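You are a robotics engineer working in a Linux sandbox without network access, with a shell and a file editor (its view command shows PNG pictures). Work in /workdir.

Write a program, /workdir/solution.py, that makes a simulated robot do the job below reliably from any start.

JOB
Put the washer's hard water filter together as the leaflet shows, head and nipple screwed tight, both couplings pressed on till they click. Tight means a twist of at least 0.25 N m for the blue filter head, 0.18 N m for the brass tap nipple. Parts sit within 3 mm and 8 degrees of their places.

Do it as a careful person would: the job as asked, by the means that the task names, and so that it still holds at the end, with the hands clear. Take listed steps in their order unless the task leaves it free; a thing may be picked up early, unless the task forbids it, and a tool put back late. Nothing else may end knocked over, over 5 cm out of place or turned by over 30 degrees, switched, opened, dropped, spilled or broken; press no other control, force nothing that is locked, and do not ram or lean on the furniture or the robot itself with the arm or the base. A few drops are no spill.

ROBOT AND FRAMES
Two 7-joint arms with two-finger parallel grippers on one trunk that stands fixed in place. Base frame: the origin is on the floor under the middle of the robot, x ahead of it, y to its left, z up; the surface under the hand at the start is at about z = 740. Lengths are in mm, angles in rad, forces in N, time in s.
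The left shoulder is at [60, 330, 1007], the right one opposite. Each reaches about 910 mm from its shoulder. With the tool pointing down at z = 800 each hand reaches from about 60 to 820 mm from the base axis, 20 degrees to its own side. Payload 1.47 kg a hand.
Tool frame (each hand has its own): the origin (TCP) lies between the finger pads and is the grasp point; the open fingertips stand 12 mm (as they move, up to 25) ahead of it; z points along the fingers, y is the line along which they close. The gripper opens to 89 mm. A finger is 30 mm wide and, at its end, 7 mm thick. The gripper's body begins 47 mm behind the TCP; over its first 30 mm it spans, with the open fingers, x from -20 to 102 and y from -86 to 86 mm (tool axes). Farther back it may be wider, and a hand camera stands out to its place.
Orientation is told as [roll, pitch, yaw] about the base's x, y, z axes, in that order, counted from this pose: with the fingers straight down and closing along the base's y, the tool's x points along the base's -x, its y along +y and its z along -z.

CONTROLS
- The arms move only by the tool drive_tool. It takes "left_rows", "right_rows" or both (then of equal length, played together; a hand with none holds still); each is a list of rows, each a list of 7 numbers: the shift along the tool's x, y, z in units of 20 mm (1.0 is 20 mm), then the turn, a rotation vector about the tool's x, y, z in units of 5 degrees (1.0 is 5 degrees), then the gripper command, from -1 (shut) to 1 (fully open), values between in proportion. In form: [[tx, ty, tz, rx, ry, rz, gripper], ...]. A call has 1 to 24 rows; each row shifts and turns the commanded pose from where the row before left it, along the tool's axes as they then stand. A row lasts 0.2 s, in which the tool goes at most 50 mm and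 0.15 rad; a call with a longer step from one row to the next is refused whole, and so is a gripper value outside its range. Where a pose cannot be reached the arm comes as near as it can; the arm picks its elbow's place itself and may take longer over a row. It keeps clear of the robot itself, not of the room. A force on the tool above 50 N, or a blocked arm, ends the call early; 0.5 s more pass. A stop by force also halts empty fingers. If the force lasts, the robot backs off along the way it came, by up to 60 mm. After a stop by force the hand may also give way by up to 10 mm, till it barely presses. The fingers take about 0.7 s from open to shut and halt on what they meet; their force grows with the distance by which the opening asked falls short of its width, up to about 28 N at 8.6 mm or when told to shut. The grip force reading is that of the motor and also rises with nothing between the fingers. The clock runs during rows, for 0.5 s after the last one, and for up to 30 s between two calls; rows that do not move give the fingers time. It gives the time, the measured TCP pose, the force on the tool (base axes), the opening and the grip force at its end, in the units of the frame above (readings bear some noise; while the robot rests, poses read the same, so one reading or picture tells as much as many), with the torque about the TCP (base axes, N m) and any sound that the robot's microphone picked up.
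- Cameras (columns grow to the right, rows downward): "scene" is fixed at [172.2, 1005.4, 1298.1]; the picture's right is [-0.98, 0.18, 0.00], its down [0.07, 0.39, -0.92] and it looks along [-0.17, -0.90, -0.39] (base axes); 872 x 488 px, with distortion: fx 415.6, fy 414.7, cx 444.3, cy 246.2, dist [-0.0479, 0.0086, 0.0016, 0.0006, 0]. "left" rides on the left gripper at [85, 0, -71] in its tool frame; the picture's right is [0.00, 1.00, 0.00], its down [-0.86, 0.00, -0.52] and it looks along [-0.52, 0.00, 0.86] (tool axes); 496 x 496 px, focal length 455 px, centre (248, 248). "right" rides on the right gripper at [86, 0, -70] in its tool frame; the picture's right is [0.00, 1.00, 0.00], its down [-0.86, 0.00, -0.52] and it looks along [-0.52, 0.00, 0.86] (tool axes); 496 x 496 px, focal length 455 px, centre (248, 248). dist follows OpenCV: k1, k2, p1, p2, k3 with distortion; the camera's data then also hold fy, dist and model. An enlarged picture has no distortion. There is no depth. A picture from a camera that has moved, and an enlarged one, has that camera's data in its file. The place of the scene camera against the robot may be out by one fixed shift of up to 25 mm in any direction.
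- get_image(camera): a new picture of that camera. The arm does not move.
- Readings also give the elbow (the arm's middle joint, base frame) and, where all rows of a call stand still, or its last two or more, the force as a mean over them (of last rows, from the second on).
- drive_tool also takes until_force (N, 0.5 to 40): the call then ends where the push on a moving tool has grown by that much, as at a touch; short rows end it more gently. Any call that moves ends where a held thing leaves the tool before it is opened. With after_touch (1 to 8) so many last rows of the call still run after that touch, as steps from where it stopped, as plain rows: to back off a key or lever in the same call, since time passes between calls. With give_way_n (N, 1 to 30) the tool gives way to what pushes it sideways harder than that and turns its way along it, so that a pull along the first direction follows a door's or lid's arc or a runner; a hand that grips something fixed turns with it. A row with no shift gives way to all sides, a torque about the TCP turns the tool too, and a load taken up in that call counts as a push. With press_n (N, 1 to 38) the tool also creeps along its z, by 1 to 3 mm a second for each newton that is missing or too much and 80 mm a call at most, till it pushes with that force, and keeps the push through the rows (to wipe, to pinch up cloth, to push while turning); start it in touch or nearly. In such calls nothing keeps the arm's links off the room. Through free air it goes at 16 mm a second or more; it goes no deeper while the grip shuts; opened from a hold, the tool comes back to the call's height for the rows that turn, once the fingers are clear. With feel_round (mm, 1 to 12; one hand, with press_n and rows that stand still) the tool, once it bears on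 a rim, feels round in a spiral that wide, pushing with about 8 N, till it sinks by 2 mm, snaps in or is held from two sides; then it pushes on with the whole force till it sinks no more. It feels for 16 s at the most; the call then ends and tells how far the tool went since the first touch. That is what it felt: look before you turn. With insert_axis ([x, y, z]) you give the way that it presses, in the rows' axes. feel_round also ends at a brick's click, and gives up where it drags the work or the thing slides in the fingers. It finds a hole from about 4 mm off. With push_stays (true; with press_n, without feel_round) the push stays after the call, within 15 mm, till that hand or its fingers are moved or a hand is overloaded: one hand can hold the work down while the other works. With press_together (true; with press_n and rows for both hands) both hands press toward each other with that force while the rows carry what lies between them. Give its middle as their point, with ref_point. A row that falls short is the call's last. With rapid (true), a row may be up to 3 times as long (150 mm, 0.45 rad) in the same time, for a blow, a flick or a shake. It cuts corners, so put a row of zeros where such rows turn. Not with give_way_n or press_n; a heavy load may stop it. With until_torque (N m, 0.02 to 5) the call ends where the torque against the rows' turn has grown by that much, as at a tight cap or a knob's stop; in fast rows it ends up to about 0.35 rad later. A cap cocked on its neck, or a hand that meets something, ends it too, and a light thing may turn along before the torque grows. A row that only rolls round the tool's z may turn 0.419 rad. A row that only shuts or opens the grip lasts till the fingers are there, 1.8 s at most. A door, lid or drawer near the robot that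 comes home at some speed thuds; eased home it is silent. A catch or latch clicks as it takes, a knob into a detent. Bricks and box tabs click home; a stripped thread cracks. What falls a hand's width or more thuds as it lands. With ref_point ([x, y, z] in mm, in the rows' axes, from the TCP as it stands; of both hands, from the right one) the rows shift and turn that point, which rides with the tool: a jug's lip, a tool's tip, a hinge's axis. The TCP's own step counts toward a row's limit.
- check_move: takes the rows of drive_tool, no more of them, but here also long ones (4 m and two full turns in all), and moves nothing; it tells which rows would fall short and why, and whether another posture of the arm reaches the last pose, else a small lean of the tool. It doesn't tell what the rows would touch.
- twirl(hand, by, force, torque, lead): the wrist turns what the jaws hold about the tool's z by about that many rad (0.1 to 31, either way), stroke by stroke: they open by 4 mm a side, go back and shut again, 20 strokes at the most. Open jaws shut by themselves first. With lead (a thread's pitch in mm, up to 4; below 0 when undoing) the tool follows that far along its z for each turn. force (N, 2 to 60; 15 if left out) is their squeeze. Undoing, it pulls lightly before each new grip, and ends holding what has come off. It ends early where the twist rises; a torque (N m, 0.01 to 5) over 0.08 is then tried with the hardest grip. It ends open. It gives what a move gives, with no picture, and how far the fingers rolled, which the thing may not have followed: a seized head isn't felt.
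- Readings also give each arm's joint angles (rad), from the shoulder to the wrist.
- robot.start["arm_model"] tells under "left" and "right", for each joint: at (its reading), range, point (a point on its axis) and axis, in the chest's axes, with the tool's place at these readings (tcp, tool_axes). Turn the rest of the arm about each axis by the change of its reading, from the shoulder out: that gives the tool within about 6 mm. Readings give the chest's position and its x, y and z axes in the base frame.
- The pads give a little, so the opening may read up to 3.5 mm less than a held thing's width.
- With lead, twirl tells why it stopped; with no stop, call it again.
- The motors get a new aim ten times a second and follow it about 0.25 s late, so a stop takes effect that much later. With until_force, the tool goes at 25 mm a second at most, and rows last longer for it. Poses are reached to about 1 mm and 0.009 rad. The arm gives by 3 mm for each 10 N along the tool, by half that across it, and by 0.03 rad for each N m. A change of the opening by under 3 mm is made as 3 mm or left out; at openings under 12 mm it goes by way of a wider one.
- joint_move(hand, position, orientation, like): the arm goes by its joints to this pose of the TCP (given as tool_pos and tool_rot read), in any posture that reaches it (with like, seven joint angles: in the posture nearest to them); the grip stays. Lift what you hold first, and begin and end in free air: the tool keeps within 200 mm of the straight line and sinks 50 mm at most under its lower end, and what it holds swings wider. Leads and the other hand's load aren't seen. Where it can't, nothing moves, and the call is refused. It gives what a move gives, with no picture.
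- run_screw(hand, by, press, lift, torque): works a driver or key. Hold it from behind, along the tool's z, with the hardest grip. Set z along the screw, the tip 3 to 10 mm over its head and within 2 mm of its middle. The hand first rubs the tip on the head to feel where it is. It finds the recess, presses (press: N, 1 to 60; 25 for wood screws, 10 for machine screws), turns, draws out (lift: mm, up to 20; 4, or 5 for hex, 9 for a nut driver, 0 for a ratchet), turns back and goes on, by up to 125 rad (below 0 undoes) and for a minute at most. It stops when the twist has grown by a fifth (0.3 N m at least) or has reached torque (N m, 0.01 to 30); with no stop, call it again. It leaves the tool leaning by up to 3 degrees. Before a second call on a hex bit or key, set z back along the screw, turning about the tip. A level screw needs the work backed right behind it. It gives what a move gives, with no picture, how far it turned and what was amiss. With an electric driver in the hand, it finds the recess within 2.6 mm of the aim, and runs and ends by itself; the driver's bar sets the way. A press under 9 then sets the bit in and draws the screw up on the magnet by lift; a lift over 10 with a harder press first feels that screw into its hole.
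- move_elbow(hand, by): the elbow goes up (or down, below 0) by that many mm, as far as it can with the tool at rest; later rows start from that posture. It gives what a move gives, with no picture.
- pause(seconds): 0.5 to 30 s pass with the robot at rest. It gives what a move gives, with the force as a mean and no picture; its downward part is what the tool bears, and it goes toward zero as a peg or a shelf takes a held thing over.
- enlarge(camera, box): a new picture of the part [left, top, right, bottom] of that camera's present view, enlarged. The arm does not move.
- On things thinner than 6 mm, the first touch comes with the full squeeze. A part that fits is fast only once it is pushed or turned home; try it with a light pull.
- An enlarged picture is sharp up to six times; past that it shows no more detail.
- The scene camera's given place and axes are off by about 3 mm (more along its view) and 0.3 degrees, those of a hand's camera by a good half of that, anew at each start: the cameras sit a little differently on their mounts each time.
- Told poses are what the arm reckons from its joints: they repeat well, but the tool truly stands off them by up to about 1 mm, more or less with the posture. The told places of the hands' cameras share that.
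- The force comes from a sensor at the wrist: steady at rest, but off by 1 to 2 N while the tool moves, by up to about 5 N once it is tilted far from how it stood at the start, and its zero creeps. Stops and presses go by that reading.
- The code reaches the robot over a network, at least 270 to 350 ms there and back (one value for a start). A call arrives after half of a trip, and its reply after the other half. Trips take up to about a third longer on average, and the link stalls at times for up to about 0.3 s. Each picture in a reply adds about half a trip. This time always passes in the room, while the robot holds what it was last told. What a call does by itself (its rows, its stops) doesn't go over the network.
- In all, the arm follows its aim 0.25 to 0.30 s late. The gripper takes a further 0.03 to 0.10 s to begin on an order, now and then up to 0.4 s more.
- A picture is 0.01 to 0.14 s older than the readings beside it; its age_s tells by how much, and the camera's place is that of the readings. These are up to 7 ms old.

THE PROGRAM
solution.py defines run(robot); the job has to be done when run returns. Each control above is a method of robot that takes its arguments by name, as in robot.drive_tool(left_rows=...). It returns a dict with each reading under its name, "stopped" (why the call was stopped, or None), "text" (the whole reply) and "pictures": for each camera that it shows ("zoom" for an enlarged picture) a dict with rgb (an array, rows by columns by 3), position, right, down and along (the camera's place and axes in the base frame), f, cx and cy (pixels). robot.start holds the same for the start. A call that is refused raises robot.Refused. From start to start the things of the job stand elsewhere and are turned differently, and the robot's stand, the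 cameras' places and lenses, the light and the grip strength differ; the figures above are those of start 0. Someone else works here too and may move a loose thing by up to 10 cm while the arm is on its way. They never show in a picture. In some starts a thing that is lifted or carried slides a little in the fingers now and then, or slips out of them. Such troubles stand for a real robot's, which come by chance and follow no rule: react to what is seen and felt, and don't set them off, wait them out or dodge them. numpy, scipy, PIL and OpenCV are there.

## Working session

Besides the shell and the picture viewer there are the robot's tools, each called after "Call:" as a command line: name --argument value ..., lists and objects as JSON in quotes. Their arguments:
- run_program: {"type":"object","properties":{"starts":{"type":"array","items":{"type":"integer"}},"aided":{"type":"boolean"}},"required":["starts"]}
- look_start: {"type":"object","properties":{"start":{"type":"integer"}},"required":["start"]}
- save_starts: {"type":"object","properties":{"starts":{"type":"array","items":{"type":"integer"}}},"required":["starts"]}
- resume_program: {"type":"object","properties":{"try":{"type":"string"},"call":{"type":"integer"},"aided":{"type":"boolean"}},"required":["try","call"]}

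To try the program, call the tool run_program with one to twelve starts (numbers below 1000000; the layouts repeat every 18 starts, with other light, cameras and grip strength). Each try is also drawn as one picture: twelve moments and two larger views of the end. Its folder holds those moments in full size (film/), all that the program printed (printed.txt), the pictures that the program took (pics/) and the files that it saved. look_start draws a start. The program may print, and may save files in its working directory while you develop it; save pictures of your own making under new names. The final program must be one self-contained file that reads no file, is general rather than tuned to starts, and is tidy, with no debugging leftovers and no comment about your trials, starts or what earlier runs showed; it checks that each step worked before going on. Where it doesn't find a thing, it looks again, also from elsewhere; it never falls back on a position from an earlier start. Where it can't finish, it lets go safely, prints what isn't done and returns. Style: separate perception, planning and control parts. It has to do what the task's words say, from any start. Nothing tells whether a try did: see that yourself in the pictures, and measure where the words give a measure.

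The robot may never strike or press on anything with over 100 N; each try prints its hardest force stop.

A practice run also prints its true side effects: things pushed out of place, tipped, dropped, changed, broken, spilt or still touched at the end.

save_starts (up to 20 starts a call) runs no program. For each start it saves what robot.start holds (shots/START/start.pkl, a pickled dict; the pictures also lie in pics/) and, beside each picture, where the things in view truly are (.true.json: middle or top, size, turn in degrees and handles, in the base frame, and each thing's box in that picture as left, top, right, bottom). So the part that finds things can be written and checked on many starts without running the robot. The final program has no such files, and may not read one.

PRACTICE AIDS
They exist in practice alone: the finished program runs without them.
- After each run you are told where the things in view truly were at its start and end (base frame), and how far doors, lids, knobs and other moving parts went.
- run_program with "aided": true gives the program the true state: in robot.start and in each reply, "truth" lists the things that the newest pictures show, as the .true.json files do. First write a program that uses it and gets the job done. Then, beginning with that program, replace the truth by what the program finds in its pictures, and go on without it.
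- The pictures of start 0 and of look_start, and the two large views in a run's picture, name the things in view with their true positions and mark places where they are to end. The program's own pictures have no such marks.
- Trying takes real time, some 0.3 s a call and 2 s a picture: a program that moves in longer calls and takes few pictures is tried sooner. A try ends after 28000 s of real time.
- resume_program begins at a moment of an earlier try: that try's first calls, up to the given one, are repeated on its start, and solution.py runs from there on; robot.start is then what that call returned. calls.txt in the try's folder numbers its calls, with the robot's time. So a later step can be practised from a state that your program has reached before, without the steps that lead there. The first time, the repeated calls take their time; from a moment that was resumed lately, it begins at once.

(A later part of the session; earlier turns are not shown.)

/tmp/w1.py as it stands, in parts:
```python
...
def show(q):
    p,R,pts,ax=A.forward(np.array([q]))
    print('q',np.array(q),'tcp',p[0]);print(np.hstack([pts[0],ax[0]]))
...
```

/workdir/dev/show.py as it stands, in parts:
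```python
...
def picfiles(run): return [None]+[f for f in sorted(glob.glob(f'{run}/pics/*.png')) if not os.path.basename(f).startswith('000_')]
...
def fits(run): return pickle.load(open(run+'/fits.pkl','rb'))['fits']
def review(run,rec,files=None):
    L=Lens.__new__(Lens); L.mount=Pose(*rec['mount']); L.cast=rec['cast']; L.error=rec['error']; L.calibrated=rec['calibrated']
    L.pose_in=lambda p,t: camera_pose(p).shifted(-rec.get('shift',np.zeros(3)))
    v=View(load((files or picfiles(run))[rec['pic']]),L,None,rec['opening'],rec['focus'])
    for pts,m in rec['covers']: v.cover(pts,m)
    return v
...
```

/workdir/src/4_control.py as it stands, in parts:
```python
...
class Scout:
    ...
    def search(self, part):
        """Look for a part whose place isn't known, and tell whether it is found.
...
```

```bash
cd /workdir; sed -n 2,17p runs/063_start327/log.txt | grep identify | cut -c1-170; sed -n 55,90p runs/063_start327/log.txt | cut -c1-190; echo ...; grep -n "TROUBLE\|FIT\|TAKE\|SET_DOWN\|MAKE_\|PEER\|identify\|ribs" runs/063_start327/log.txt | awk -F: '$1>320' | head -40 | cut -c1-170; grep -h ribs runs/0[456]*/log.txt | awk '{print $NF}' | sort -n | tr '\n' ' '
```

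```text
   4    7.4   identify p2 orange cartridge m0.91 at [539.  236.4 753. ] tilt 0.0 h-0 moved [ 0.1  0.1 -0. ] 
   5    7.4   identify p3 filter head m0.84 at [401.8 -81.8 755.5] tilt 0.0 h-0 moved [ 0.2  0.4 -0. ] 
   6    7.4   identify p4 white cartridge m0.83 at [418.6 139.3 758. ] tilt 0.0 h0 moved [-0.   0.3  0. ] 
   7    7.4   identify p5 green divider m0.83 at [455.9  61.4 746. ] tilt 0.0 h-0 moved [ 0.   0.4 -0. ] 
   8    7.4   identify p6 steel strainer m0.63 at [ 594.5 -158.8  746. ] tilt 0.0 h-0 moved [-0.1  0.4 -0. ] 
   9    7.4   identify p7 sealing ring m0.76 at [568.9  31.4 755.5] tilt 0.0 h-0 moved [-6.8  2.1 13. ] 
  10    7.4   identify p8 filter bowl m0.35 at [381.3 -50.5 791. ] tilt 0.0 h-59 moved [ 0.2  0.  -0. ] 
  11    7.4   identify p9 white cartridge m0.34 at [259.  101.1 758.5] tilt 89.6 h0 moved [ 4.7 -5.1  6.5] 
  12    7.4   identify p10 orange cartridge m0.31 at [264.4 -81.2 758.5] tilt 89.5 h0 moved [  5.7 -11.3   4.4] 
  13    7.4   identify p11 orange cartridge m0.34 at [264.1  59.5 758.5] tilt 89.6 h0 moved [  9.7 -11.3   6.5] 
  14    7.4   identify p12 orange cartridge m0.32 at [ 264.3 -110.4  758.5] tilt 89.7 h-0 moved [-5.5  6.3  4.4] 
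  52  120.3 TAKE right steel strainer cost 1.4
  53  123.1     R rows1 g36 [399.8, -200.0, 967.5] h60 l0 F [-0.1, 0.1, -0.4] T [-0.01, -0.02, 0.0] o 36.0 
  54  125.2     R joint [595.0, -158.8, 845.4] h105 l0 dq0.04 F [-0.1, 0.0, 0.2] T [0.02, -0.02, 0.0] o 36.0 
  55  125.2   recheck p29 steel strainer m0.66 at [ 596.3 -159.8  746. ] tilt 0.0 h-0 moved [ 1.8 -1.  -0. ] 
  56  127.0     R rows1 g36 [596.2, -159.7, 830.4] h105 l0 F [0.7, 0.2, 0.1] T [-0.02, 0.09, 0.01] o 36.0 
  57  131.0     R rows10 g36 f5 [596.5, -159.7, 770.2] h105 l0 F [0.0, -0.3, 0.1] T [0.05, 0.01, 0.0] o 36.0 
  58  132.6     R rows1 g7 [596.7, -159.6, 770.6] h105 l0 F [0.2, -0.1, 0.5] T [0.03, 0.01, 0.0] o 17.7 
  59  134.1     R rows3 g7 [595.9, -159.9, 798.0] h105 l0 F [0.3, -0.2, -0.8] T [0.03, 0.05, 0.0] o 17.7 
  59  134.1 SEAT right steel strainer
  60  136.3     R joint [397.2, -199.8, 934.7] h101 l0 dq0.00 F [0.0, -0.2, 0.2] T [0.03, 0.0, 0.0] o 17.7 
  61  136.3   fit_landmark p30 rod m0.78 at [ 399.6 -199.8  840.3] tilt 0.0 h56 moved [ 1.7  0.  -0. ] 
  62  136.3   fit_in_hand p31 steel strainer m0.32 at [ 397.5 -201.3  909.7] tilt 0.2 h-4 moved [ 0.3 -1.3  0. ] 
  63  139.2     R pause [397.7, -199.8, 934.6] h101 l0 F [0.1, -0.2, 0.0] T [0.04, 0.02, 0.0] o 17.7 
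  64  142.4     R rows6 g7 f6 [399.4, -199.0, 877.3] h101 l0 F [0.3, -0.1, -0.4] T [0.0, 0.04, 0.01] o 17.7 
  65  145.4     R rows10 g7 f12 [399.8, -199.0, 866.5] h101 l0 F [-0.7, -0.9, 2.2] T [0.1, -0.01, 0.01] o 17.7 
  66  146.6     R rows1 g7 [399.2, -199.2, 867.3] h101 l0 F [-0.1, -0.3, -0.3] T [0.05, -0.01, 0.01] o 17.7 
  67  147.9     R rows1 g30 [399.5, -199.1, 867.6] h101 l0 F [-0.1, -0.5, -0.3] T [0.07, -0.02, 0.01] o 29.6 
  68  150.3     R rows7 g30 [399.6, -199.5, 942.4] h101 l0 F [0.2, 0.1, -0.8] T [-0.01, 0.03, 0.0] o 29.6 
  69  152.1     R rows1 g89 [399.6, -199.5, 942.2] h101 l0 F [0.3, 0.1, -1.0] T [-0.01, 0.05, 0.0] o 88.7 
  70  153.4     R joint [397.2, -192.3, 935.2] h101 l3 dq0.02 F [0.3, -0.5, -0.5] T [0.08, 0.04, 0.0] o 88.7 
  71  153.4   fit_landmark p32 rod m0.76 at [ 399.5 -199.7  840.3] tilt 0.0 h56 moved [-0.1  0.1 -0. ] 
  72  153.4   ribs p33 0.32
  72  153.4 PEER steel strainer (np.False_, False) None
  73  157.4     R joint [529.8, -160.2, 1030.3] h180 l11 dq0.08 F [0.3, -0.3, -0.5] T [0.05, 0.07, 0.0] o 88.7 
  75  157.4   identify p35 steel strainer m0.54 at [ 751.2 -152.2  772.7] tilt 51.9 h24 moved [-8.6  0.9  9.5] 
  76  166.4     R joint [279.8, -364.6, 1080.2] h80 l0 dq0.03 F [0.7, -0.3, -0.1] T [0.06, 0.1, 0.0] o 88.7 
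  77  169.0     L joint [348.1, 115.2, 1171.7] h-175 l7 dq0.00 F [0.6, -0.9, 0.2] T [0.13, 0.09, -0.02] o 88.7 
  79  174.8     L joint [259.8, 530.0, 1080.4] h-50 l0 dq0.05 F [0.1, 0.2, -0.2] T [-0.01, 0.03, 0.0] o 88.7 
  80  177.4     R joint [430.0, -199.4, 1060.3] h175 l0 dq0.01 F [0.4, -0.2, -0.7] T [0.03, 0.06, 0.0] o 88.7 
  81  179.0     R joint [328.4, -117.6, 1171.8] h175 l7 dq0.01 F [0.2, 0.1, -1.2] T [-0.01, 0.07, 0.0] o 88.7 
  83  179.0   identify p38 steel strainer m0.47 at [ 769.8 -154.6  753.4] tilt 134.6 h-170 moved [-5.4  3.4  2.1] 
  84  186.8     R joint [307.5, -334.5, 1171.1] h150 l7 dq0.02 F [0.2, -0.2, 0.1] T [0.03, 0.03, 0.0] o 88.7 
  86  186.8   identify p40 steel strainer m0.50 at [ 743.  -493.9  759.7] tilt 69.4 h-91 moved [3.9 0.8 3.9] 
  87  194.5     R joint [513.1, -261.4, 1171.5] h165 l7 dq0.07 F [0.2, 0.1, -0.2] T [-0.02, 0.03, 0.0] o 88.7 
  88  194.5 TROUBLE Trouble the steel strainer is not on its seat
  88  194.5 MAKE_SAFE
...
321: 269  628.6   identify p107 white cartridge m0.57 at [570.7 -96.9 758.4] tilt 90.2 h140 moved [-8.2 -6.2 -4.3] 
322: 270  628.6   identify p108 filter head m0.47 at [ 392.2 -210.5  755.5] tilt 0.0 h0 moved [20.8 24.  -3.8] 
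325: 274  644.6   identify p110 white cartridge m0.69 at [567.9 -95.8 758.4] tilt 90.6 h140 moved [-14.1  10.5   2.3] 
326: 275  644.6   identify p111 filter head m0.37 at [ 425.7 -158.7  755.5] tilt 0.0 h-0 moved [ 19.7 -28.9  -1.8] 
330: 280  658.6   identify p113 steel strainer m0.46 at [ 765.3 -141.2  752.8] tilt 134.7 h-155 moved [-6.1  5.3  1.5] 
331: 281  658.6   identify p114 white cartridge m0.66 at [570.3 -97.4 758.4] tilt 90.5 h140 moved [-12.4   5.2   6.1] 
332: 282  658.6   identify p115 steel strainer m0.44 at [ 386.5 -213.9  756.7] tilt 73.6 h2 moved [11.4 16.4 -2.3] 
334: 285  669.8   identify p117 steel strainer m0.50 at [ 646.4 -493.6  759.5] tilt 69.3 h-90 moved [-4.1  1.   6.2] 
335: 286  669.8   identify p118 steel strainer m0.47 at [ 561.4 -492.8  761.6] tilt 69.0 h-91 moved [6.7 0.1 2. ] 
336: 287  669.8   identify p119 steel strainer m0.44 at [ 303.5 -492.5  759.6] tilt 68.9 h-90 moved [3.9 1.8 1. ] 
338: 290  679.9   identify p121 white cartridge m0.80 at [570.1 -96.7 758.5] tilt 89.0 h140 moved [ 2.8  4.4 12.5] 
339: 291  679.9   identify p122 steel strainer m0.49 at [ 647.9 -491.2  759.8] tilt 64.0 h-90 moved [-0.8 -0.5 -0.5] 
340: 292  679.9   identify p123 steel strainer m0.41 at [ 418.3 -491.1  758.8] tilt 63.7 h-90 moved [ 4.1 -0.5 -0.9] 
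342: 295  692.2   identify p125 white cartridge m0.77 at [569.9 -96.9 758.3] tilt 90.3 h140 moved [-6.4  4.9  7.4] 
343: 296  692.2   identify p126 yellow coupling m0.62 at [ 435.9 -384.7  751.9] tilt 99.5 h114 moved [  2.4 -17.5  -6.1] 
344: 297  692.2   identify p127 white cartridge m0.34 at [ 409.6 -206.6  758.5] tilt 92.8 h152 moved [-28.1  -2.5  -1.5] 
346: 300  706.8   identify p129 yellow coupling m0.71 at [ 437.7 -383.7  752. ] tilt 100.4 h112 moved [-0.5 -5.6 -5.8] 
347: 301  706.8   identify p130 grey coupling m0.57 at [ 586.  -359.7  752. ] tilt 101.4 h-93 moved [ 6.7 -4.9  6. ] 
348: 302  706.8   identify p131 steel strainer m0.44 at [ 298.8 -486.4  758.7] tilt 112.6 h89 moved [-6.6  1.3  0.7] 
350: 305  719.5   identify p133 white cartridge m0.66 at [570.8 -96.9 758.4] tilt 90.6 h140 moved [-4.5 -9.3  3.6] 
351: 306  719.5   identify p134 white cartridge m0.52 at [ 395.2 -217.7  758.5] tilt 89.9 h166 moved [17.6 15.5  2.5] 
354: 310  738.5   identify p136 white cartridge m0.67 at [568.2 -93.9 758.3] tilt 90.2 h141 moved [-23.4  20.5   1. ] 
355: 311  738.5   identify p137 sealing ring m0.74 at [569.1  32.9 755.5] tilt 0.0 h-0 moved [22.   0.3 -2.1] 
356: 312  738.5   identify p138 grey coupling m0.31 at [ 384.4 -204.3  751.9] tilt 101.0 h-45 moved [ 15.6 -30.7  -3.9] 
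359: 316  758.9   identify p140 grey coupling m0.65 at [ 585.8 -359.5  751.9] tilt 100.3 h-94 moved [ 0.3 -7.2  5.9] 
360: 317  758.9   identify p141 yellow coupling m0.74 at [ 437.4 -383.5  752. ] tilt 100.6 h112 moved [-0.1 -6.6 -8.1] 
361: 318  758.9   identify p142 steel strainer m0.38 at [ 441.9 -483.2  754.1] tilt 125.3 h89 moved [6.5 2.7 3.3] 
363: 321  777.2   identify p144 white cartridge m0.64 at [570.4 -96.  758.5] tilt 89.7 h140 moved [ 3.5 -4.6  4.1] 
364: 322  777.2   identify p145 steel strainer m0.39 at [ 583.6 -352.6  746. ] tilt 180.0 h0 moved [-0.2  0.1  0. ] 
365: 323  777.2   identify p146 white cartridge m0.32 at [722.5 191.5 758.5] tilt 90.0 h56 moved [ -6.3 -25.9   1.5] 
368: 327  799.6   identify p148 white cartridge m0.64 at [568.2 -94.8 758.3] tilt 90.3 h141 moved [-10.1  12.4   3.1] 
369: 328  799.6   identify p149 steel strainer m0.47 at [ 778.  -179.7  747.6] tilt 106.5 h-153 moved [ 1.6 -5.4  0.9] 
370: 329  799.6   identify p150 sealing ring m0.79 at [569.   32.1 755.5] tilt 0.0 h0 moved [  6.9 -21.5   4.9] 
374: 333  819.0   ribs p152 0.44
375: 333  819.0 PEER steel strainer (np.True_, False) None
377: 335  819.0   ribs p154 0.50
378: 335  819.0 PEER steel strainer (np.True_, False) None
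379: 335  819.0 FIT white cartridge
383: 341  828.6   identify p157 white cartridge m0.66 at [567.8 -95.9 758.4] tilt 90.6 h141 moved [-5.7  4.5 -0.1] 
385: 341  828.6 TAKE right white cartridge cost 3.1
0.18 0.18 0.18 0.19 0.22 0.24 0.29 0.30 0.32 0.35 0.36 0.36 0.37 0.38 0.38 0.39 0.40 0.40 0.40 0.41 0.41 0.42 0.43 0.43 0.43 0.44 0.44 0.44 0.44 0.45 0.48 0.48 0.50 0.50 0.51 0.52 0.52 0.53 0.54 0.54 0.56 0.59 0.61 0.62 0.63 0.64 0.68 0.71 0.73 0.74 0.79 0.81 0.82 0.83 0.83 0.86 0.93 0.93 0.93 0.96 1.00 1.06 1.28 1.28 1.32 1.33 1.34 1.40 1.41 1.41 1.53 1.53 1.60 1.65 1.76 1.78 1.79 1.82 1.87 1.87 1.88 1.99 2.07 2.11 2.13 2.15 2.20 2.20 2.31 2.41 2.75 2.77 2.80 2.83 2.87 3.01 3.21 3.59 3.70 3.85 
```

```bash
cd /workdir; python3 dev/show.py 063_start327 30 31 32 33 34 35 59 62 105 -s 400 -c 3; grep -n "^def shows_ribs" -B12 -A22 src/2_perception.py
```

```text
443-def paint_share(view, points, paint):
444-    """How much of this paint the picture shows at these points."""
445-    columns, rows = np.round(view.small(points[view.shows(points)])).astype(int).T
446-    return float(view.paints[paint][rows, columns].sum()) / max(len(rows), 1)
447-
448-
449-def shows_paint(view, thing):
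450-    """Whether the picture has the thing's key paint where it should be."""
451-    features = thing.part.shape.features(thing.pose, view.eye)
452-    return paint_share(view, features.faces[features.paints == thing.part.key_paint], thing.part.key_paint) > 0.25
453-
454-
455:def shows_ribs(view, strainer):
456-    """Whether light and dark alternate round the strainer's disc, half of which the flange may hide."""
457-    circle = strainer.pose.apply(Solid.around(15.0, 2.8, np.arange(0, 360, 4) * DEG))
458-    pixels = np.round(view.project(circle)).astype(int)
459-    tones = view.tone[..., 1][tuple(np.clip(pixels, 0, len(view.tone) - 1).T[::-1])]
460-    return np.percentile(np.abs(np.diff(tones)), 70) > 0.38
461-
462-
463-def fit_height(view, thing, low, high):
464-    """The part, kept on its upright axis, at the height between these that suits the picture best."""
465-    middle = Thing(thing.part, Pose(at_height(thing.pose.p, TABLE + (low + high) / 2), thing.pose.R))
466-    rises = np.arange(low - high, high - low + 1, 8.0) / 2
467-    guesses = [replace(middle, pose=middle.pose.shifted(UP * rise)) for rise in rises]
468-    up_and_across = np.array([UP, unit(np.cross(UP, view.eye - middle.middle))])
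469-    return refine(view, best_match(view, guesses, 3.0, 0.5, up_and_across), np.array([0.3, 0.3, 2.0, 0.01, 0.01, 0.0]))
470-
471-
472-def fit_ring(view, home):
473-    """The ring as it lies on its flange, is wedged aslant on the neck, hangs from it or rests on the rim."""
474-    across = unit(np.cross(UP, view.eye - home.middle))
475-
476-    def by_flanks(ring):
477-        top = ring.pose.apply(Solid.around(25.6, 5.0, np.arange(0, 360, 3) * DEG))
```

View /tmp/a.png

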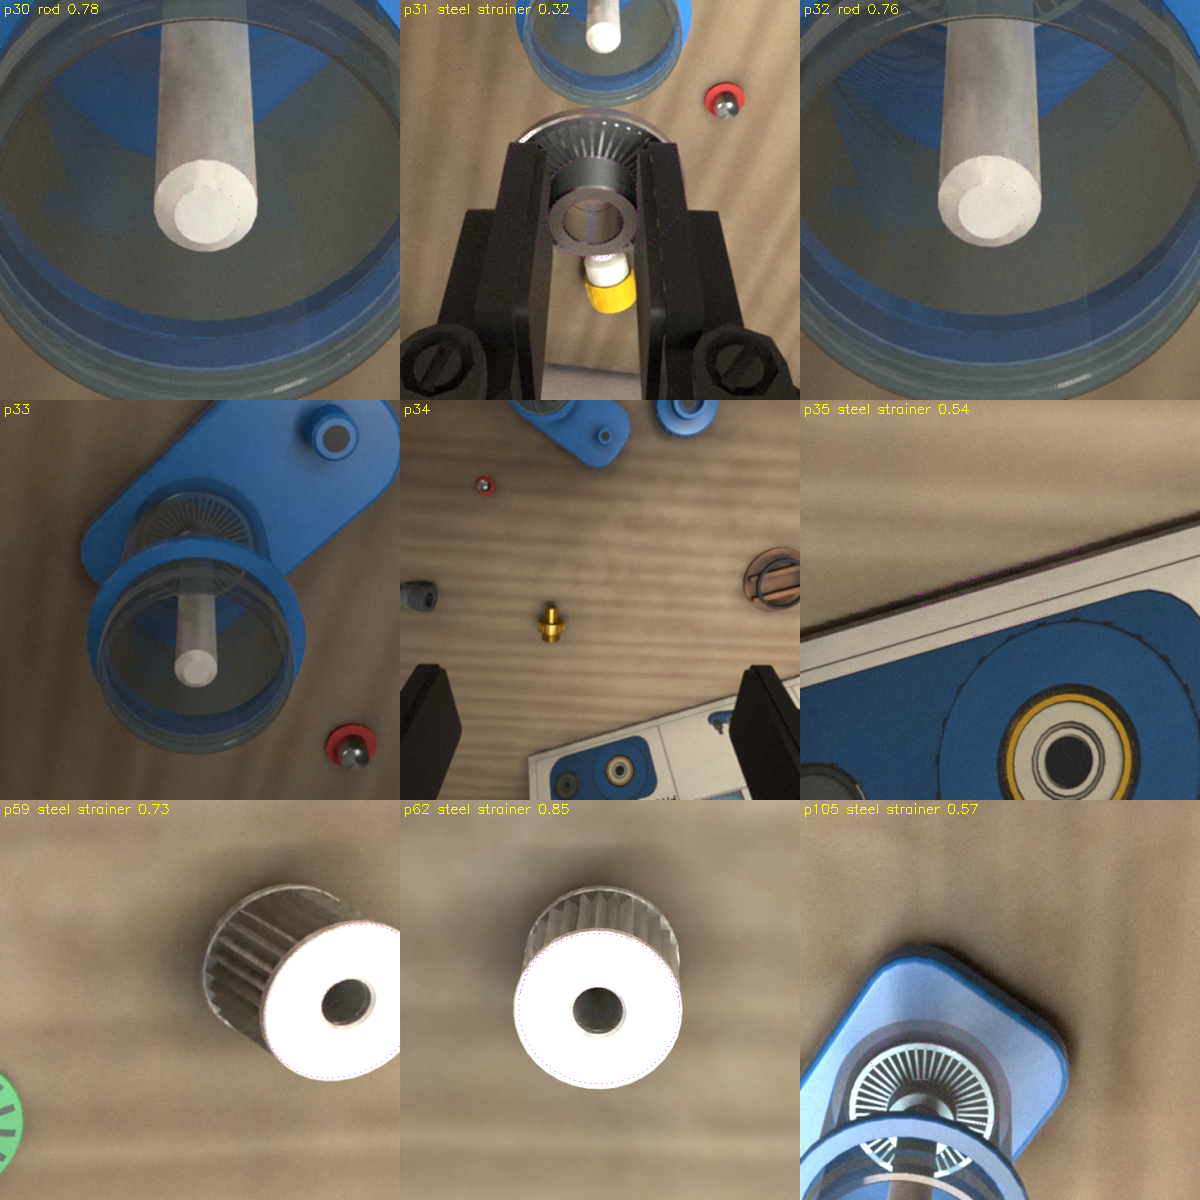

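```bash
cd /workdir; grep -H ribs runs/0[3456]*/log.txt | awk '{print $NF, $1, $(NF-1)}' | sort -n | head -32; sed -n 1,200p src/2_perception.py
```

```text
0.18 runs/048_start2/log.txt: p91
0.18 runs/060_start13/log.txt: p120
0.18 runs/060_start13/log.txt: p154
0.19 runs/041_start246/log.txt: p35
0.22 runs/050_start264/log.txt: p38
0.24 runs/040_start226/log.txt: p31
0.29 runs/035_start210/log.txt: p37
0.29 runs/050_start260/log.txt: p27
0.30 runs/050_start261/log.txt: p32
0.32 runs/063_start327/log.txt: p33
0.35 runs/047_start1/log.txt: p41
0.36 runs/031_start100/log.txt: p32
0.36 runs/039_start214/log.txt: p37
0.36 runs/041_start237/log.txt: p38
0.36 runs/051_start282/log.txt: p34
0.37 runs/040_start232/log.txt: p41
0.38 runs/035_start201/log.txt: p31
0.38 runs/041_start242/log.txt: p40
0.38 runs/050_start266/log.txt: p32
0.39 runs/035_start207/log.txt: p40
0.39 runs/039_start217/log.txt: p33
0.39 runs/041_start243/log.txt: p33
0.40 runs/040_start224/log.txt: p30
0.40 runs/047_start9/log.txt: p45
0.40 runs/050_start271/log.txt: p31
0.41 runs/031_start107/log.txt: p38
0.41 runs/040_start225/log.txt: p35
0.41 runs/041_start244/log.txt: p31
0.42 runs/035_start200/log.txt: p36
0.42 runs/040_start227/log.txt: p36
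0.43 runs/031_start109/log.txt: p28
0.43 runs/041_start247/log.txt: p41
# =====================================================================================
# Perception
# =====================================================================================

WOOD_COLOUR = np.array([180.0, 160.0, 131.0])
USUAL_BRIGHTNESS = 128.0  # of the wood in a picture
EDGE_BINS = 8
SURE_MATCH, GOOD_MATCH, FAIR_MATCH, POOR_MATCH = 0.62, 0.5, 0.35, 0.2
CLEARLY_BETTER = 0.07
BY_MATCH = attrgetter("match")


def ramp(value, zero, one):
    return np.clip((value - zero) / (one - zero), 0, 1)


def band(value, low, high, soft):
    return ramp(value, low - soft, low) * ramp(value, high + soft, high)


def paint_maps(rgb):
    """How much each pixel looks like each paint, in a picture balanced on the table's wood."""
    hue, chroma, light = cv2.split(cv2.cvtColor(rgb / np.float32(WOOD_COLOUR[0]), cv2.COLOR_RGB2HSV))
    hue = (hue + 60) % 360 - 60
    neutral = ramp(chroma, 0.21, 0.13)
    bright = ramp(light, 1.15, 1.3) * ramp(chroma, 0.25, 0.35)
    vivid = np.maximum(ramp(chroma, 0.38, 0.52), bright)
    maps = {
        BLUE: band(hue, 190, 225, 20) * ramp(chroma, 0.08, 0.22),
        GREEN: band(hue, 100, 160, 25) * ramp(chroma, 0.08, 0.2),
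        RED: band(hue, -15, 9, 8) * ramp(chroma, 0.25, 0.42),
        ORANGE: band(hue, 20, 40, 8) * vivid + 0.8 * band(hue, 48, 52, 8) * bright,
        BRASS: band(hue, 35, 56, 7) * vivid,
        YELLOW: band(hue, 41, 62, 6) * vivid * ramp(light, 0.15, 0.6),
        WHITE: neutral * ramp(light, 0.7, 1.15),
        STEEL: np.maximum(neutral, ramp(chroma, 0.4, 0.3) * ramp(light, 0.7, 0.45) * 0.7),
        GREY: ramp(chroma, 0.24, 0.14) * band(light, 0.3, 0.8, 0.3),
        BLACK: ramp(light, 0.7, 0.4) * ramp(chroma, 0.42, 0.28),
        WOOD: band(hue, 28, 48, 8) * band(chroma, 0.23, 0.36, 0.07) * band(light, 0.45, 1.4, 0.15),
    }
    return np.clip([maps[paint] for paint in range(len(PAINTS))], 0, 1).astype(np.float32)


def finger_boxes(opening):
    """The corners of boxes round the fingers and their links, in the tool frame."""
    tip, inner = finger_reach(opening), opening / 2
    spans = [((-16, 16), (inner - 0.3, inner + 8), (tip + 1, tip - 12)),
             ((-16, 16), (inner - 0.3, inner + 15), (tip - 10, tip - 38)),
             ((-12, 12), (inner + 3, inner + 45), (tip - 30, -60))]
    return [np.array(list(product(*span))) * [1, side, 1] for span in spans for side in (1, -1)]


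def camera_pose(picture):
    axes = np.column_stack([picture["right"], picture["down"], picture["along"]])
    return Pose(np.array(picture["position"], float), Rotation.from_matrix(axes).as_matrix())


class Lens:
    """What has been learnt about one hand's camera: its colour cast and how it truly sits."""

    PLACE = np.array([85.15, 0.0, -70.15])  # in the tool frame
    MOUNT_SPREAD = np.array([1.5, 1.5, 2.2, 0.003, 0.003, 0.003])

    def __init__(self, picture, tool):
        self.mount = Pose(self.PLACE, tool.R.T @ camera_pose(picture).R)
        self.offsets = []  # of the camera's told places from where the tool's readings put it
        self.focal, self.size = picture["f"], picture["rgb"].shape[0]
        self.centre = np.array([picture["cx"], picture["cy"]])
        self.cast = None
        self.error = np.zeros(6)
        self.calibrated = False

    @staticmethod
    def corrected(camera, error):
        return camera @ Pose(error[:3], turn(error[3:]))

    def pose_in(self, picture, tool):
        """The camera's pose for this picture, brought into line with the tool's readings."""
        told = camera_pose(picture)
        self.offsets.append(told.p - tool.apply(self.PLACE))
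        return told.shifted(-np.median(self.offsets, axis=0))

    def box_round(self, tool, point, radius):
        """The part of the camera's view that shows a ball round this point."""
        seen = (tool @ self.mount).inverse().apply(point)
        half = np.clip(self.focal * radius / seen[2], self.size / 12, self.size / 2)
        x, y = np.clip(self.centre + self.focal * seen[:2] / seen[2], half, self.size - half)
        return [float(v) for v in (x - half, y - half, x + half, y + half)]

    def learn_cast(self, picture):
        """Take the colour cast from a picture whose middle shows mostly table."""
        middle = slice(self.size // 4, 3 * self.size // 4)
        cast = WOOD_COLOUR / np.median(picture["rgb"][middle, middle, :3], axis=(0, 1))
        self.cast = cast / cast[1]

    def calibrate(self, sightings):
        """Find the mounting error that makes views of one point agree; return what is left, in mm."""
        rays = [view.camera.inverse().apply(point) for view, point in sightings]
        height = sightings[0][1][2]

        def misfits(unknowns):
            cameras = [self.corrected(view.told, unknowns[:6]) for view, _ in sightings]
            return np.concatenate([(camera.p + camera.R @ ray * (height - camera.p[2]) / (camera.R @ ray)[2])[:2]
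                                   - unknowns[6:] for camera, ray in zip(cameras, rays)])

        best = least_squares(lambda x: np.concatenate([misfits(x) / 0.15, x[:6] / self.MOUNT_SPREAD]),
                             np.concatenate([np.zeros(6), sightings[0][1][:2]]), x_scale="jac").x
        left_over = float(np.abs(misfits(best)).max())
        if left_over < 0.6:
            self.error, self.calibrated = best[:6], True
        return left_over


class View:
    """One picture of a hand's camera, made ready for matching shapes near `focus`."""

    MARGIN = 90

    def __init__(self, picture, lens, tool, opening, focus):
        self.told = lens.pose_in(picture, tool)
        self.tool = self.told @ lens.mount.inverse()
        self.camera = lens.corrected(self.told, lens.error)
        self.eye = self.camera.p
        self.focal, self.centre = picture["f"], np.array([picture["cx"], picture["cy"]]) - 0.5
        self.scale = self.focal / np.linalg.norm(focus - self.eye)
        rgb = np.asarray(picture["rgb"], np.float32)[..., :3]
        self.clear = np.ones(rgb.shape[:2], np.uint8)
        for box in finger_boxes(opening):
            self.cover(self.tool.apply(box), 0.0 if lens.calibrated else 2.5)
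        self.rgb = self._balanced(rgb * lens.cast.astype(np.float32))
        self.shrink = min(1.0, 1.6 / self.scale)

    def _balanced(self, rgb):
        sample = rgb[::4, ::4]
        hue, chroma, light = cv2.split(cv2.cvtColor(sample, cv2.COLOR_RGB2HSV))
        wood = (self.clear[::4, ::4] > 0) & (hue > 25) & (hue < 50) & (chroma > 0.2) & (chroma < 0.4) & (light > 40)
        trust = ramp(wood.mean(), 0.03, 0.3)
        brightness = USUAL_BRIGHTNESS + (trust * (np.percentile(light[wood], 60) - USUAL_BRIGHTNESS) if trust else 0.0)
        return rgb * np.float32(WOOD_COLOUR[0] / brightness)

    def project(self, points):
        seen = (points - self.eye) @ self.camera.R
        return self.centre + self.focal * seen[..., :2] / np.maximum(seen[..., 2:], 1.0)

    def on_level(self, pixels, z):
        flat = (np.asarray(pixels, float) - self.centre) / self.focal
        rays = np.concatenate([flat, np.ones(flat.shape[:-1] + (1,))], -1) @ self.camera.R.T
        return self.eye + rays * (z - self.eye[2]) / np.minimum(rays[..., 2:], -0.05)

    def cover(self, points, margin=0.0):
        """Leave out the region in which these points lie."""
        points = np.concatenate([points + margin * side * axis for axis in self.camera.R.T[:2] for side in (1, -1)])
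        cv2.fillConvexPoly(self.clear, cv2.convexHull(np.round(self.project(points)).astype(np.int32)), 0)

    def shows(self, points):
        pixels = np.round(self.project(points)).astype(int)
        inside = ((pixels >= 2) & (pixels < len(self.clear) - 2)).all(-1)
        pixels = pixels * inside[..., None]
        return inside & (self.clear[pixels[..., 1], pixels[..., 0]] > 0)

    def _shrunk(self, image):
        return cv2.resize(image, None, fx=self.shrink, fy=self.shrink, interpolation=cv2.INTER_AREA)

    def small(self, points):
        """Where points fall in the reduced maps."""
        return (self.project(points) + 0.5) * self.shrink - 0.5

    @cached_property
    def tone(self):
        return cv2.GaussianBlur(np.sqrt(self.rgb), (0, 0), 1.0)

    @cached_property
    def paints(self):
        return paint_maps(cv2.GaussianBlur(self._shrunk(self.rgb), (0, 0), 0.6))

    @cached_property
    def darkness(self):
        return ramp(self._shrunk(self.rgb)[..., 1], 150, 60)

    @cached_property
    def clear_small(self):
        return self._shrunk(self.clear.astype(np.float32)) > 0.9

    @cached_property
    def evidence(self):
        """Maps of paints and of edges in each direction, framed by a margin that tells nothing."""
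        tone = cv2.GaussianBlur(np.sqrt(self._shrunk(self.rgb)), (0, 0), 0.7)
        gx, gy = (cv2.Sobel(tone, cv2.CV_32F, *order) / 8 for order in ((1, 0), (0, 1)))
        directions = np.arange(EDGE_BINS) * np.pi / EDGE_BINS
        slopes = [np.linalg.norm(gx * np.cos(a) + gy * np.sin(a), axis=2) for a in directions]
        whole = np.sqrt((gx ** 2 + gy ** 2).sum(2))
        edges = [cv2.GaussianBlur((slope ** 2 / (whole ** 2 + 0.12)) ** 2, (0, 0), 0.6) for slope in slopes]
        maps = np.where(self.clear_small, np.concatenate([self.paints, edges]), 0.25).astype(np.float32)
        return np.pad(maps, ((0, 0), (self.MARGIN,) * 2, (self.MARGIN,) * 2), constant_values=0.25)

    def edge_normals(self, features):
        pixels = self.project(features.edges)
        return pixels, unit(self.project(features.edges + 0.1 * features.tangents) - pixels)[:, ::-1] * [1, -1]

    def nearest_edges(self, pixels, normals, reach):
```

```bash
cd /workdir; sed -n 200,442p src/2_perception.py; cat dev/ab.py | head -40; cat dev/show.py
```

```text
    def nearest_edges(self, pixels, normals, reach):
        """Distance along each normal to the clearest edge within reach, and its contrast."""
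        steps = np.arange(-np.ceil(reach) - 1.5, np.ceil(reach) + 1.6, 0.5)
        line = (pixels[:, None] + normals[:, None] * steps[:, None]).astype(np.float32)
        tones = cv2.remap(self.tone, line[..., 0], line[..., 1], cv2.INTER_LINEAR, borderMode=cv2.BORDER_REPLICATE)
        contrast, steps = np.linalg.norm(tones[:, 4:] - tones[:, :-4], axis=2), steps[2:-2]
        left, middle, right = contrast[:, :-2], contrast[:, 1:-1], contrast[:, 2:]
        peaks = middle * ((middle >= left) & (middle > right))
        row, best = np.arange(len(pixels)), np.argmax(peaks * np.exp(-(steps[1:-1] / reach) ** 2), 1)
        left, middle, right = left[row, best], middle[row, best], right[row, best]
        offset = np.clip(0.25 * (right - left) / np.maximum(2 * middle - left - right, 1e-6), -0.25, 0.25)
        return steps[1:-1][best] + offset, peaks[row, best]


def match_shifts(view, thing, shifts):
    """How well the thing, moved by each of the shifts, explains the picture (0 to 1)."""
    features = thing.part.shape.features(thing.pose, view.eye)
    if not len(features.faces) or not len(features.edges):
        return np.zeros(len(shifts))
    maps = view.evidence
    size = maps.shape[1]
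    moves = np.round(view.small(thing.middle + shifts) - view.small(thing.middle)).astype(int)

    def mean_at(points, layers):
        pixels = np.round(view.small(points)).astype(int) + view.MARGIN
        places = np.clip(pixels + moves[:, None], 0, size - 1)
        return maps.ravel()[(layers * size + places[..., 1]) * size + places[..., 0]].mean(1)

    normals = view.edge_normals(features)[1]
    directions = np.round(np.arctan2(normals[:, 1], normals[:, 0]) * EDGE_BINS / np.pi).astype(int) % EDGE_BINS
    thin = slice(None, None, 1 + len(normals) // 150)
    outline = mean_at(features.edges[thin], len(PAINTS) + directions[thin])
    paint = mean_at(features.faces, features.paints)
    apart = 1 - mean_at(features.fringe, thing.part.key_paint) if len(features.fringe) else 1.0
    return np.sqrt(outline * paint * apart)


def best_match(view, guesses, reach, step=1.5, axes=np.eye(3)[:2]):
    """The best of the guesses, each tried at all shifts along the axes within reach."""
    offsets = np.arange(-round(reach / step), round(reach / step) + 1) * step
    shifts = np.array(list(product(offsets, repeat=len(axes)))) @ axes
    best = replace(guesses[0], match=0.0)
    for guess in guesses:
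        scores = match_shifts(view, guess, shifts)
        if scores.max() > best.match:
            best = Thing(guess.part, guess.pose.shifted(shifts[scores.argmax()]), float(scores.max()))
    return best


def refine(view, thing, freedom, axes=np.eye(3)):
    """Fit the thing's edges to the picture.

    `freedom` gives the expected error of three shifts along `axes` and three turns about them.
    """
    change = np.zeros(6)
    middle, pose = thing.middle, thing.pose
    for reach in (2.5, 1.8, 1.2, 0.8, 0.6, 0.5):
        features = thing.part.shape.features(pose, view.eye).kept(view.shows)
        if len(features.edges) < 20:
            return replace(thing, match=0.0)
        pixels, normals = view.edge_normals(features)
        distances, contrast = view.nearest_edges(pixels, normals, max(1.5, reach * view.scale))
        motions = list(axes.T) + [np.cross(axis, features.edges - middle) for axis in axes.T]
        slopes = np.column_stack([np.sum((view.project(features.edges + 1e-3 * m) - pixels) * normals, 1) * 1e3
                                  for m in motions])
        spread, step = max(0.7, 0.25 * reach * view.scale), np.zeros(6)
        prior = 1 / np.maximum(freedom, 1e-5) ** 2
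        for _ in range(4):
            weights = 0.1 * np.minimum(contrast / 0.8, 1) ** 2 / (spread ** 2 + (distances - slopes @ step) ** 2)
            step = np.linalg.solve(slopes.T * weights @ slopes + np.diag(prior),
                                   slopes.T @ (weights * distances) - prior * change)
        change += step
        rotation = turn(axes @ change[3:])
        pose = Pose(middle + axes @ change[:3] + rotation @ (thing.pose.p - middle), rotation @ thing.pose.R)
    fitted = Thing(thing.part, pose)
    return replace(fitted, match=float(match_shifts(view, fitted, np.zeros((1, 3)))[0]))


def resting(part, place, heading, tilt, floor=TABLE):
    """The part at rest on a level floor, with its middle over this place."""
    axes = tilted(heading, tilt)
    if part is BOWL:
        return Thing(part, Pose(at_height(place, floor), axes))
    origin = place - axes[:, 2] * part.shape.height / 2
    return Thing(part, Pose(at_height(origin, floor + part.shape.depth_below(axes[:, 2])), axes))


def come_to_rest(thing):
    """A thing that is let go on the table stays as it is, or rocks over its rim on to its foot."""
    part = thing.part
    if part is BOWL or any(abs(thing.tilt - tilt) < 10 * DEG for tilt in part.lies_at + part.lands_at):
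        return thing
    return resting(part, thing.pose.p - part.shape.radius * (1 - np.cos(thing.tilt)) * level(thing.heading), 0.0, 0.0)


def resting_at(part, view, spot, *way):
    """As `resting`, with the part's middle at this pixel."""
    return resting(part, view.on_level(spot, resting(part, np.zeros(3), *way).middle[2]), *way)


def ways_to_rest(part, view, spot, fallen):
    """All the ways in which the part could rest so as to show its key paint at this pixel."""
    if part is BOWL:
        centre = view.on_level(spot, TABLE + BASE_HEIGHT)
        return [resting(part, centre - 25 * level(h), h, 0.0) for h in HEADINGS]
    floors = (TABLE + REST_HEIGHT, TABLE) if part is RING else (TABLE,)
    ways = [(0.0, 0.0, floor) for floor in floors]
    for tilt in part.lies_at + part.lands_at * fallen:
        distinct = 1 if tilt == np.pi else len(HEADINGS) // (1 + part.reversible)
        ways += [(heading, tilt, TABLE) for heading in HEADINGS[:distinct]]
    return [resting_at(part, view, spot, *way) for way in ways]


def ways_to_be_propped(part, view, spot):
    """A small part, or the bowl's base, at this pixel with one edge on the table and the other on something."""
    if part is not BOWL:
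        tilts = (14, 24, 34) if part is RING else range(22, 90 if part.reversible else 180, 23)
        return [resting_at(part, view, spot, heading, tilt * DEG) for heading, tilt in product(HEADINGS[::2], tilts)]
    guesses = []
    for heading, pivot, tilt in product(HEADINGS, HEADINGS[::3], np.array([12, 24, 36]) * DEG):
        axes = tilted(heading) @ turn(tilt * level(pivot))
        pose = Pose(UP * (TABLE - (BOWL.shape.rim @ axes[2]).min()), axes)
        deck = pose.apply([25, 0, BASE_HEIGHT])
        guesses.append(Thing(BOWL, pose.shifted(view.on_level(spot, deck[2]) - deck)))
    return guesses


def settle(view, thing):
    """Refine a thing in the ways that its support leaves free."""
    for _ in range(3):
        if thing.propped:
            thing = refine(view, thing, np.array([5, 5, 5, 0.1, 0.1, 0.1]))
    if thing.propped:
        return thing
    if thing.part is BOWL:
        return refine(view, resting(BOWL, thing.pose.p, thing.heading, 0.0), np.array([5, 5, 0, 0, 0, 0.2]))
    if abs(thing.pose.z[2]) > 0.99:
        return refine(view, thing, np.array([5, 5, 0, 0, 0, 0]))
    return refine(view, thing, np.array([5, 5, 0.3, 0, 0.05, 0.2]), tilted(heading_of(thing.pose.z)))


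def likely_spots(view, part, allowed, fallen, count=3):
    """Pixels round which the part's key paint stands out from the table or, after a fall, from the bowl's base."""
    size = view.scale * view.shrink * (38 if part is BOWL else part.shape.radius)
    paint = view.darkness if part is RING else view.paints[part.key_paint]
    inside, around = (cv2.GaussianBlur(paint * view.clear_small, (0, 0), k * size) for k in (0.55, 1.6))
    response = inside - 0.8 * around
    ground = view.paints[WOOD] + fallen * view.paints[BLUE]
    on_ground = cv2.GaussianBlur(ground, (0, 0), size + 12 * view.scale * view.shrink) > 0.25
    peak = response == ndimage.maximum_filter(response, int(size) | 1)
    rows, columns = np.nonzero(peak & (response > 0.025) & on_ground)
    spots = (np.column_stack([columns, rows]) + 0.5) / view.shrink - 0.5
    spots = spots[np.argsort(-response[rows, columns])]
    return [spot for spot in spots if allowed(view.on_level(spot, TABLE + 10))][:count]


def best_settled(view, guesses, reach, finalists=3):
    """The best of the guesses once each is shifted within reach and the likeliest are refined."""
    step = 4.3 if guesses[0].part is BOWL else 2.0
    rough = sorted((best_match(view, [guess], reach, step) for guess in guesses), key=BY_MATCH, reverse=True)
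    return max([settle(view, best_match(view, [thing], step, 0.7)) for thing in rough[:finalists]
                if thing.match >= 0.6 * rough[0].match], key=BY_MATCH)


def detect_at(view, part, spot, fallen=False, reach=14.0):
    """The best way in which the part could rest within reach of this pixel."""
    seen = best_settled(view, ways_to_rest(part, view, spot, fallen), reach)
    if fallen and seen.match < SURE_MATCH:
        aslant = best_settled(view, ways_to_be_propped(part, view, spot), reach, 10)
        return aslant if aslant.propped and aslant.match > seen.match + CLEARLY_BETTER else seen
    return seen


def detect(view, part, allowed, fallen):
    """Places where the picture seems to show the part. The thin ring may lie beside a darker thing."""
    reach = {BOWL: 30.0, RING: 60.0}.get(part, 14.0)
    return [detect_at(view, part, spot, fallen, reach) for spot in likely_spots(view, part, allowed, fallen)]


def identify(view, guess, parts, fallen):
    """Which of the parts an enlarged view shows where this one was guessed."""
    spot = view.project(guess.middle)
    rivals = [recheck(view, guess, fallen)]
    if guess.part is not BOWL:
        rivals += [detect_at(view, part, spot, reach=26.0 if fallen else 14.0)
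                   for part in parts if part is not guess.part]
    return max(rivals, key=BY_MATCH)


def refit_bowl(view, pose):
    """The bowl near this pose, or end for end: where the tube hides much of the base, the two look alike."""
    def near(half_turn):
        turned = [Thing(BOWL, pose.rolled((half_turn + angle) * DEG)) for angle in (0, -6, 6)]
        return settle(view, best_match(view, turned, 9.0, 1.0))

    same_way, other_way = near(0), near(180)
    return other_way if other_way.match > max(same_way.match, SURE_MATCH) else same_way


def recheck(view, thing, fallen=True):
    """The thing as this picture shows it, if it is still about where it was."""
    if thing.part is BOWL:
        as_before = refine(view, thing, np.array([1.0, 1.0, 0, 0, 0, 0.02]))
        afresh, margin = refit_bowl(view, thing.pose), 0.04
    else:
        as_before = settle(view, best_match(view, [thing], 9.0, 1.0))
        afresh = detect_at(view, thing.part, view.project(thing.middle), fallen)
        margin = CLEARLY_BETTER if abs(afresh.tilt - as_before.tilt) > 45 * DEG else 0.02
    return afresh if afresh.match > as_before.match + margin else as_before


def fit_landmark(view, landmark):
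    """Where an upright part of the filter is, at its known height."""
    return refine(view, best_match(view, [landmark], 5.0, 0.7), np.array([3.0, 3.0, 0, 0, 0, 0]))


def fit_droop(view, load):
    """How a ring hangs from the fingers that hold its wall."""
    grip = UP * finger_reach(RING.width)
    droops = np.arange(-24, 25, 1.5) * DEG
    hangs = [Pose(grip, turn([droop, 0, 0])) @ load.pose.shifted(-grip) for droop in droops]
    matches = np.array([best_match(view, [Thing(RING, view.tool @ hang)], 1.5, 0.5, view.tool.R.T[:2]).match
                        for hang in hangs])
    best = np.argmax(matches - 0.5 * np.minimum(np.abs(droops), 0.1))
    return Thing(RING, hangs[best], float(matches[best]))


def fit_in_hand(view, load):
    """Where a held part sits between the fingers: a little aside, or sunk along their pads."""
    if load.part is RING:
        return fit_droop(view, load)
    expected = Thing(load.part, view.tool @ load.pose)
    sight, across = unit(expected.middle - view.eye), view.tool.R[:, 1]
    axes = np.column_stack([unit(np.cross(across, sight)), across, sight])
    sunk = best_match(view, [replace(expected, pose=expected.pose.shifted(-4 * UP))], 9.0, 0.5, UP[None])
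    kept, sunk = (refine(view, guess, np.array([1.0, 0.2, 2.0, 0.0, 0.01, 0.0]), axes) for guess in (expected, sunk))
    best = sunk if sunk.match > kept.match + CLEARLY_BETTER else kept
    aside, down = (np.linalg.solve(np.column_stack([way, across, sight]), best.middle - expected.middle)[0] * way
                   for way in (unit(np.cross(across, UP)), UP))
    shift = aside if np.linalg.norm(aside) < 1.8 else down
    return Thing(load.part, view.tool.inverse() @ expected.pose.shifted(shift), best.match)


"""ab.py 'filter expr' runs...: rerun recorded fits with the current source"""
exec(open('/workdir/dev/stats.py').read().rsplit("if __name__",1)[0])
S=defaultdict(list)
for run,F,r in recs(sys.argv[2:]):
    name,fn,old=r['out'][0],r['fn'],r['out'][3]
    if not r['truth'] or not eval(sys.argv[1]): continue
    v=review(run,r,F); o=globals()[fn](v,unflat(r["thing"]),*(r["args"] if fn!="identify" else [[s.part for s in LEAFLET],False]))
    e0,e=err_of(v,r,unflat(r['out'])),err_of(v,r,o)
    if np.linalg.norm(e0)>5 or o.part.name!=name:
        print('  other',run[-11:],r['pic'],fn,name,f'{old:.2f} ->',o.part.name,f'{o.match:.2f}',e0.round(1),e.round(1)); continue
    S[name,fn,'up' if r['truth']['tilt']<30 else 'ly'].append((round(o.match,2),run[-2:],r['pic'],old,np.linalg.norm(e0),np.linalg.norm(e)))
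for k in sorted(S):
    v=sorted(S[k]); a=np.array([x[3:] for x in v])
    print(*k,len(v),f'med {np.median(a[:,0]):.2f}->',v[len(v)//2][0],f'min {a[:,0].min():.2f}->',' '.join(f'{x[0]}/{x[1]}p{x[2]}' for x in v[:3]),f'err {a[:,1].mean():.2f}/{a[:,1].max():.1f} -> {a[:,2].mean():.2f}/{a[:,2].max():.1f}')
"""show.py run pics... [-s size] [-c cols] [-n no overlay]"""
import pickle,argparse,os
exec(open('/workdir/dev/pt.py').read())
PARTS={p.name:p for p in list(globals().values()) if isinstance(p,Part)}
def picfiles(run): return [None]+[f for f in sorted(glob.glob(f'{run}/pics/*.png')) if not os.path.basename(f).startswith('000_')]
def unflat(t): return Thing(PARTS[t[0]],Pose(t[1],t[2]),t[3])
def fits(run): return pickle.load(open(run+'/fits.pkl','rb'))['fits']
def review(run,rec,files=None):
    L=Lens.__new__(Lens); L.mount=Pose(*rec['mount']); L.cast=rec['cast']; L.error=rec['error']; L.calibrated=rec['calibrated']
    L.pose_in=lambda p,t: camera_pose(p).shifted(-rec.get('shift',np.zeros(3)))
    v=View(load((files or picfiles(run))[rec['pic']]),L,None,rec['opening'],rec['focus'])
    for pts,m in rec['covers']: v.cover(pts,m)
    return v
def world(v,rec,key='out'):
    t=unflat(rec[key]); return Thing(t.part,v.tool@t.pose,t.match) if rec['fn']=='fit_in_hand' else t
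def sheet(ims,cols,size,labels=None):
    rows=(len(ims)+cols-1)//cols; S=np.zeros((rows*size,cols*size,3),np.uint8)
    for i,im in enumerate(ims):
        im=cv2.resize(im,(size,size),interpolation=cv2.INTER_AREA)
        if labels: cv2.putText(im,labels[i],(3,13),0,.45,(255,255,0),1)
        S[i//cols*size:][:size,i%cols*size:][:,:size]=im
    Image.fromarray(S).save('/tmp/a.png')
if __name__=='__main__':
    a=argparse.ArgumentParser(); a.add_argument('run'); a.add_argument('p',nargs='+'); a.add_argument('-s',type=int,default=400); a.add_argument('-c',type=int,default=4); a.add_argument('-n',action='store_true'); a=a.parse_args()
    ims=[];labs=[]; run=a.run
    for p in a.p:
        if not p.isdigit(): run=p; continue
        run=glob.glob(f'/workdir/runs/{run}')[0] if not run.startswith('/') else run
        F=picfiles(run); r=[r for r in fits(run) if r['pic']==int(p)]
        if r:
            v=review(run,r[-1],F); ims.append(overlay(v,[] if a.n else [world(v,r[-1])])); labs.append(f"p{p} {r[-1]['out'][0]} {r[-1]['out'][3]:.2f}")
        else: ims.append(load(F[int(p)])['rgb']); labs.append(f'p{p}')
    sheet(ims,min(a.c,len(ims)),a.s,labs)
```

```bash
cd /workdir; grep -n "^STRAINER" -A8 src/1_parts.py; grep -n "Step(STRAINER" src/1_parts.py; cat > /tmp/ribs.py <<'E'
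import re,sys
exec(open('/workdir/dev/show.py').read().split("if __name__")[0])
out=[]
for run in sorted(glob.glob('/workdir/runs/0[3456]*_start*')):
    try: log=open(run+'/log.txt').read(); R=fits(run)
    except Exception: continue
    F=picfiles(run)
    def add(kind,rec,pic,xy,old):
        r=dict(rec,pic=pic,covers=[])
        try:
            v=review(run,r,F)
        except Exception as e: return
        out.append((kind,run[-13:],pic,old,dict(rgb=v.rgb.astype(np.float16),clear=v.clear,eye=v.eye,R=v.camera.R,f=v.focal,c=v.centre,scale=v.scale),xy))
    for m in re.finditer(r'ribs p(\d+) ([\d.]+)',log):
        p=int(m[1]); prev=[r for r in R if r['pic']==p-1 and r['fn']=='fit_landmark']
        if prev: add('peer',prev[-1],p,prev[-1]['out'][1][:2],float(m[2]))
    first=re.search(r'^ *(\d+) .*SEAT \w+ steel',log,re.M)
    if first and 'survey' in log.lower() and run[-13:-9]>='05':
        head=log[:first.start()]
        ms=re.findall(r'recheck p(\d+) filter bowl',head)
        for p in ms[-1:]:
            r=[r for r in R if r['pic']==int(p)][-1]; nxt=[q for q in R if q['pic']==int(p)+1 and q['fn']=='fit_landmark']
            if nxt: add('empty',r,int(p),nxt[-1]['out'][1][:2],0)
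pickle.dump(out,open('/tmp/ribs.pkl','wb')); print(len(out),sum(o[0]=='peer' for o in out))
E
time python3 /tmp/ribs.py
```

```text
153:STRAINER = Part("steel strainer", bossed_disc(STEEL), STEEL, 18.0, 5.5, 38.0, (), (np.pi,))
154-WHITE_CARTRIDGE = Part("white cartridge", cartridge(36, WHITE, STEEL), WHITE, 37.0, 22.0, 37.0, (90 * DEG,),
155-                       reversible=True)
156-DIVIDER = Part("green divider", bossed_disc(GREEN), GREEN, 18.0, 5.5, 38.0, (), (np.pi,))
157-ORANGE_CARTRIDGE = Part("orange cartridge", cartridge(26, ORANGE, ORANGE), ORANGE, 37.0, 13.0, 37.0, (90 * DEG,),
158-                        reversible=True)
159-RING = Part("sealing ring", Solid((23.8, 0, BLACK), (27.5, 0, BLACK), (27.5, 5, BLACK), (23.8, 5, BLACK)),
160-            BLACK, 9.0, -0.5, reversible=True)
161-HEAD = Part("filter head", Solid((23.5, 0, BLUE), (27.5, 0, BLUE), (27.5, 18.4, BLUE), (25.8, 20, BLUE),
241:    Step(STRAINER, NECK_TOP, NECK_TOP - STRAINER.tips, 12.0),
149 136
real	0m3.751s
user	0m2.851s
sys	0m0.852s
```

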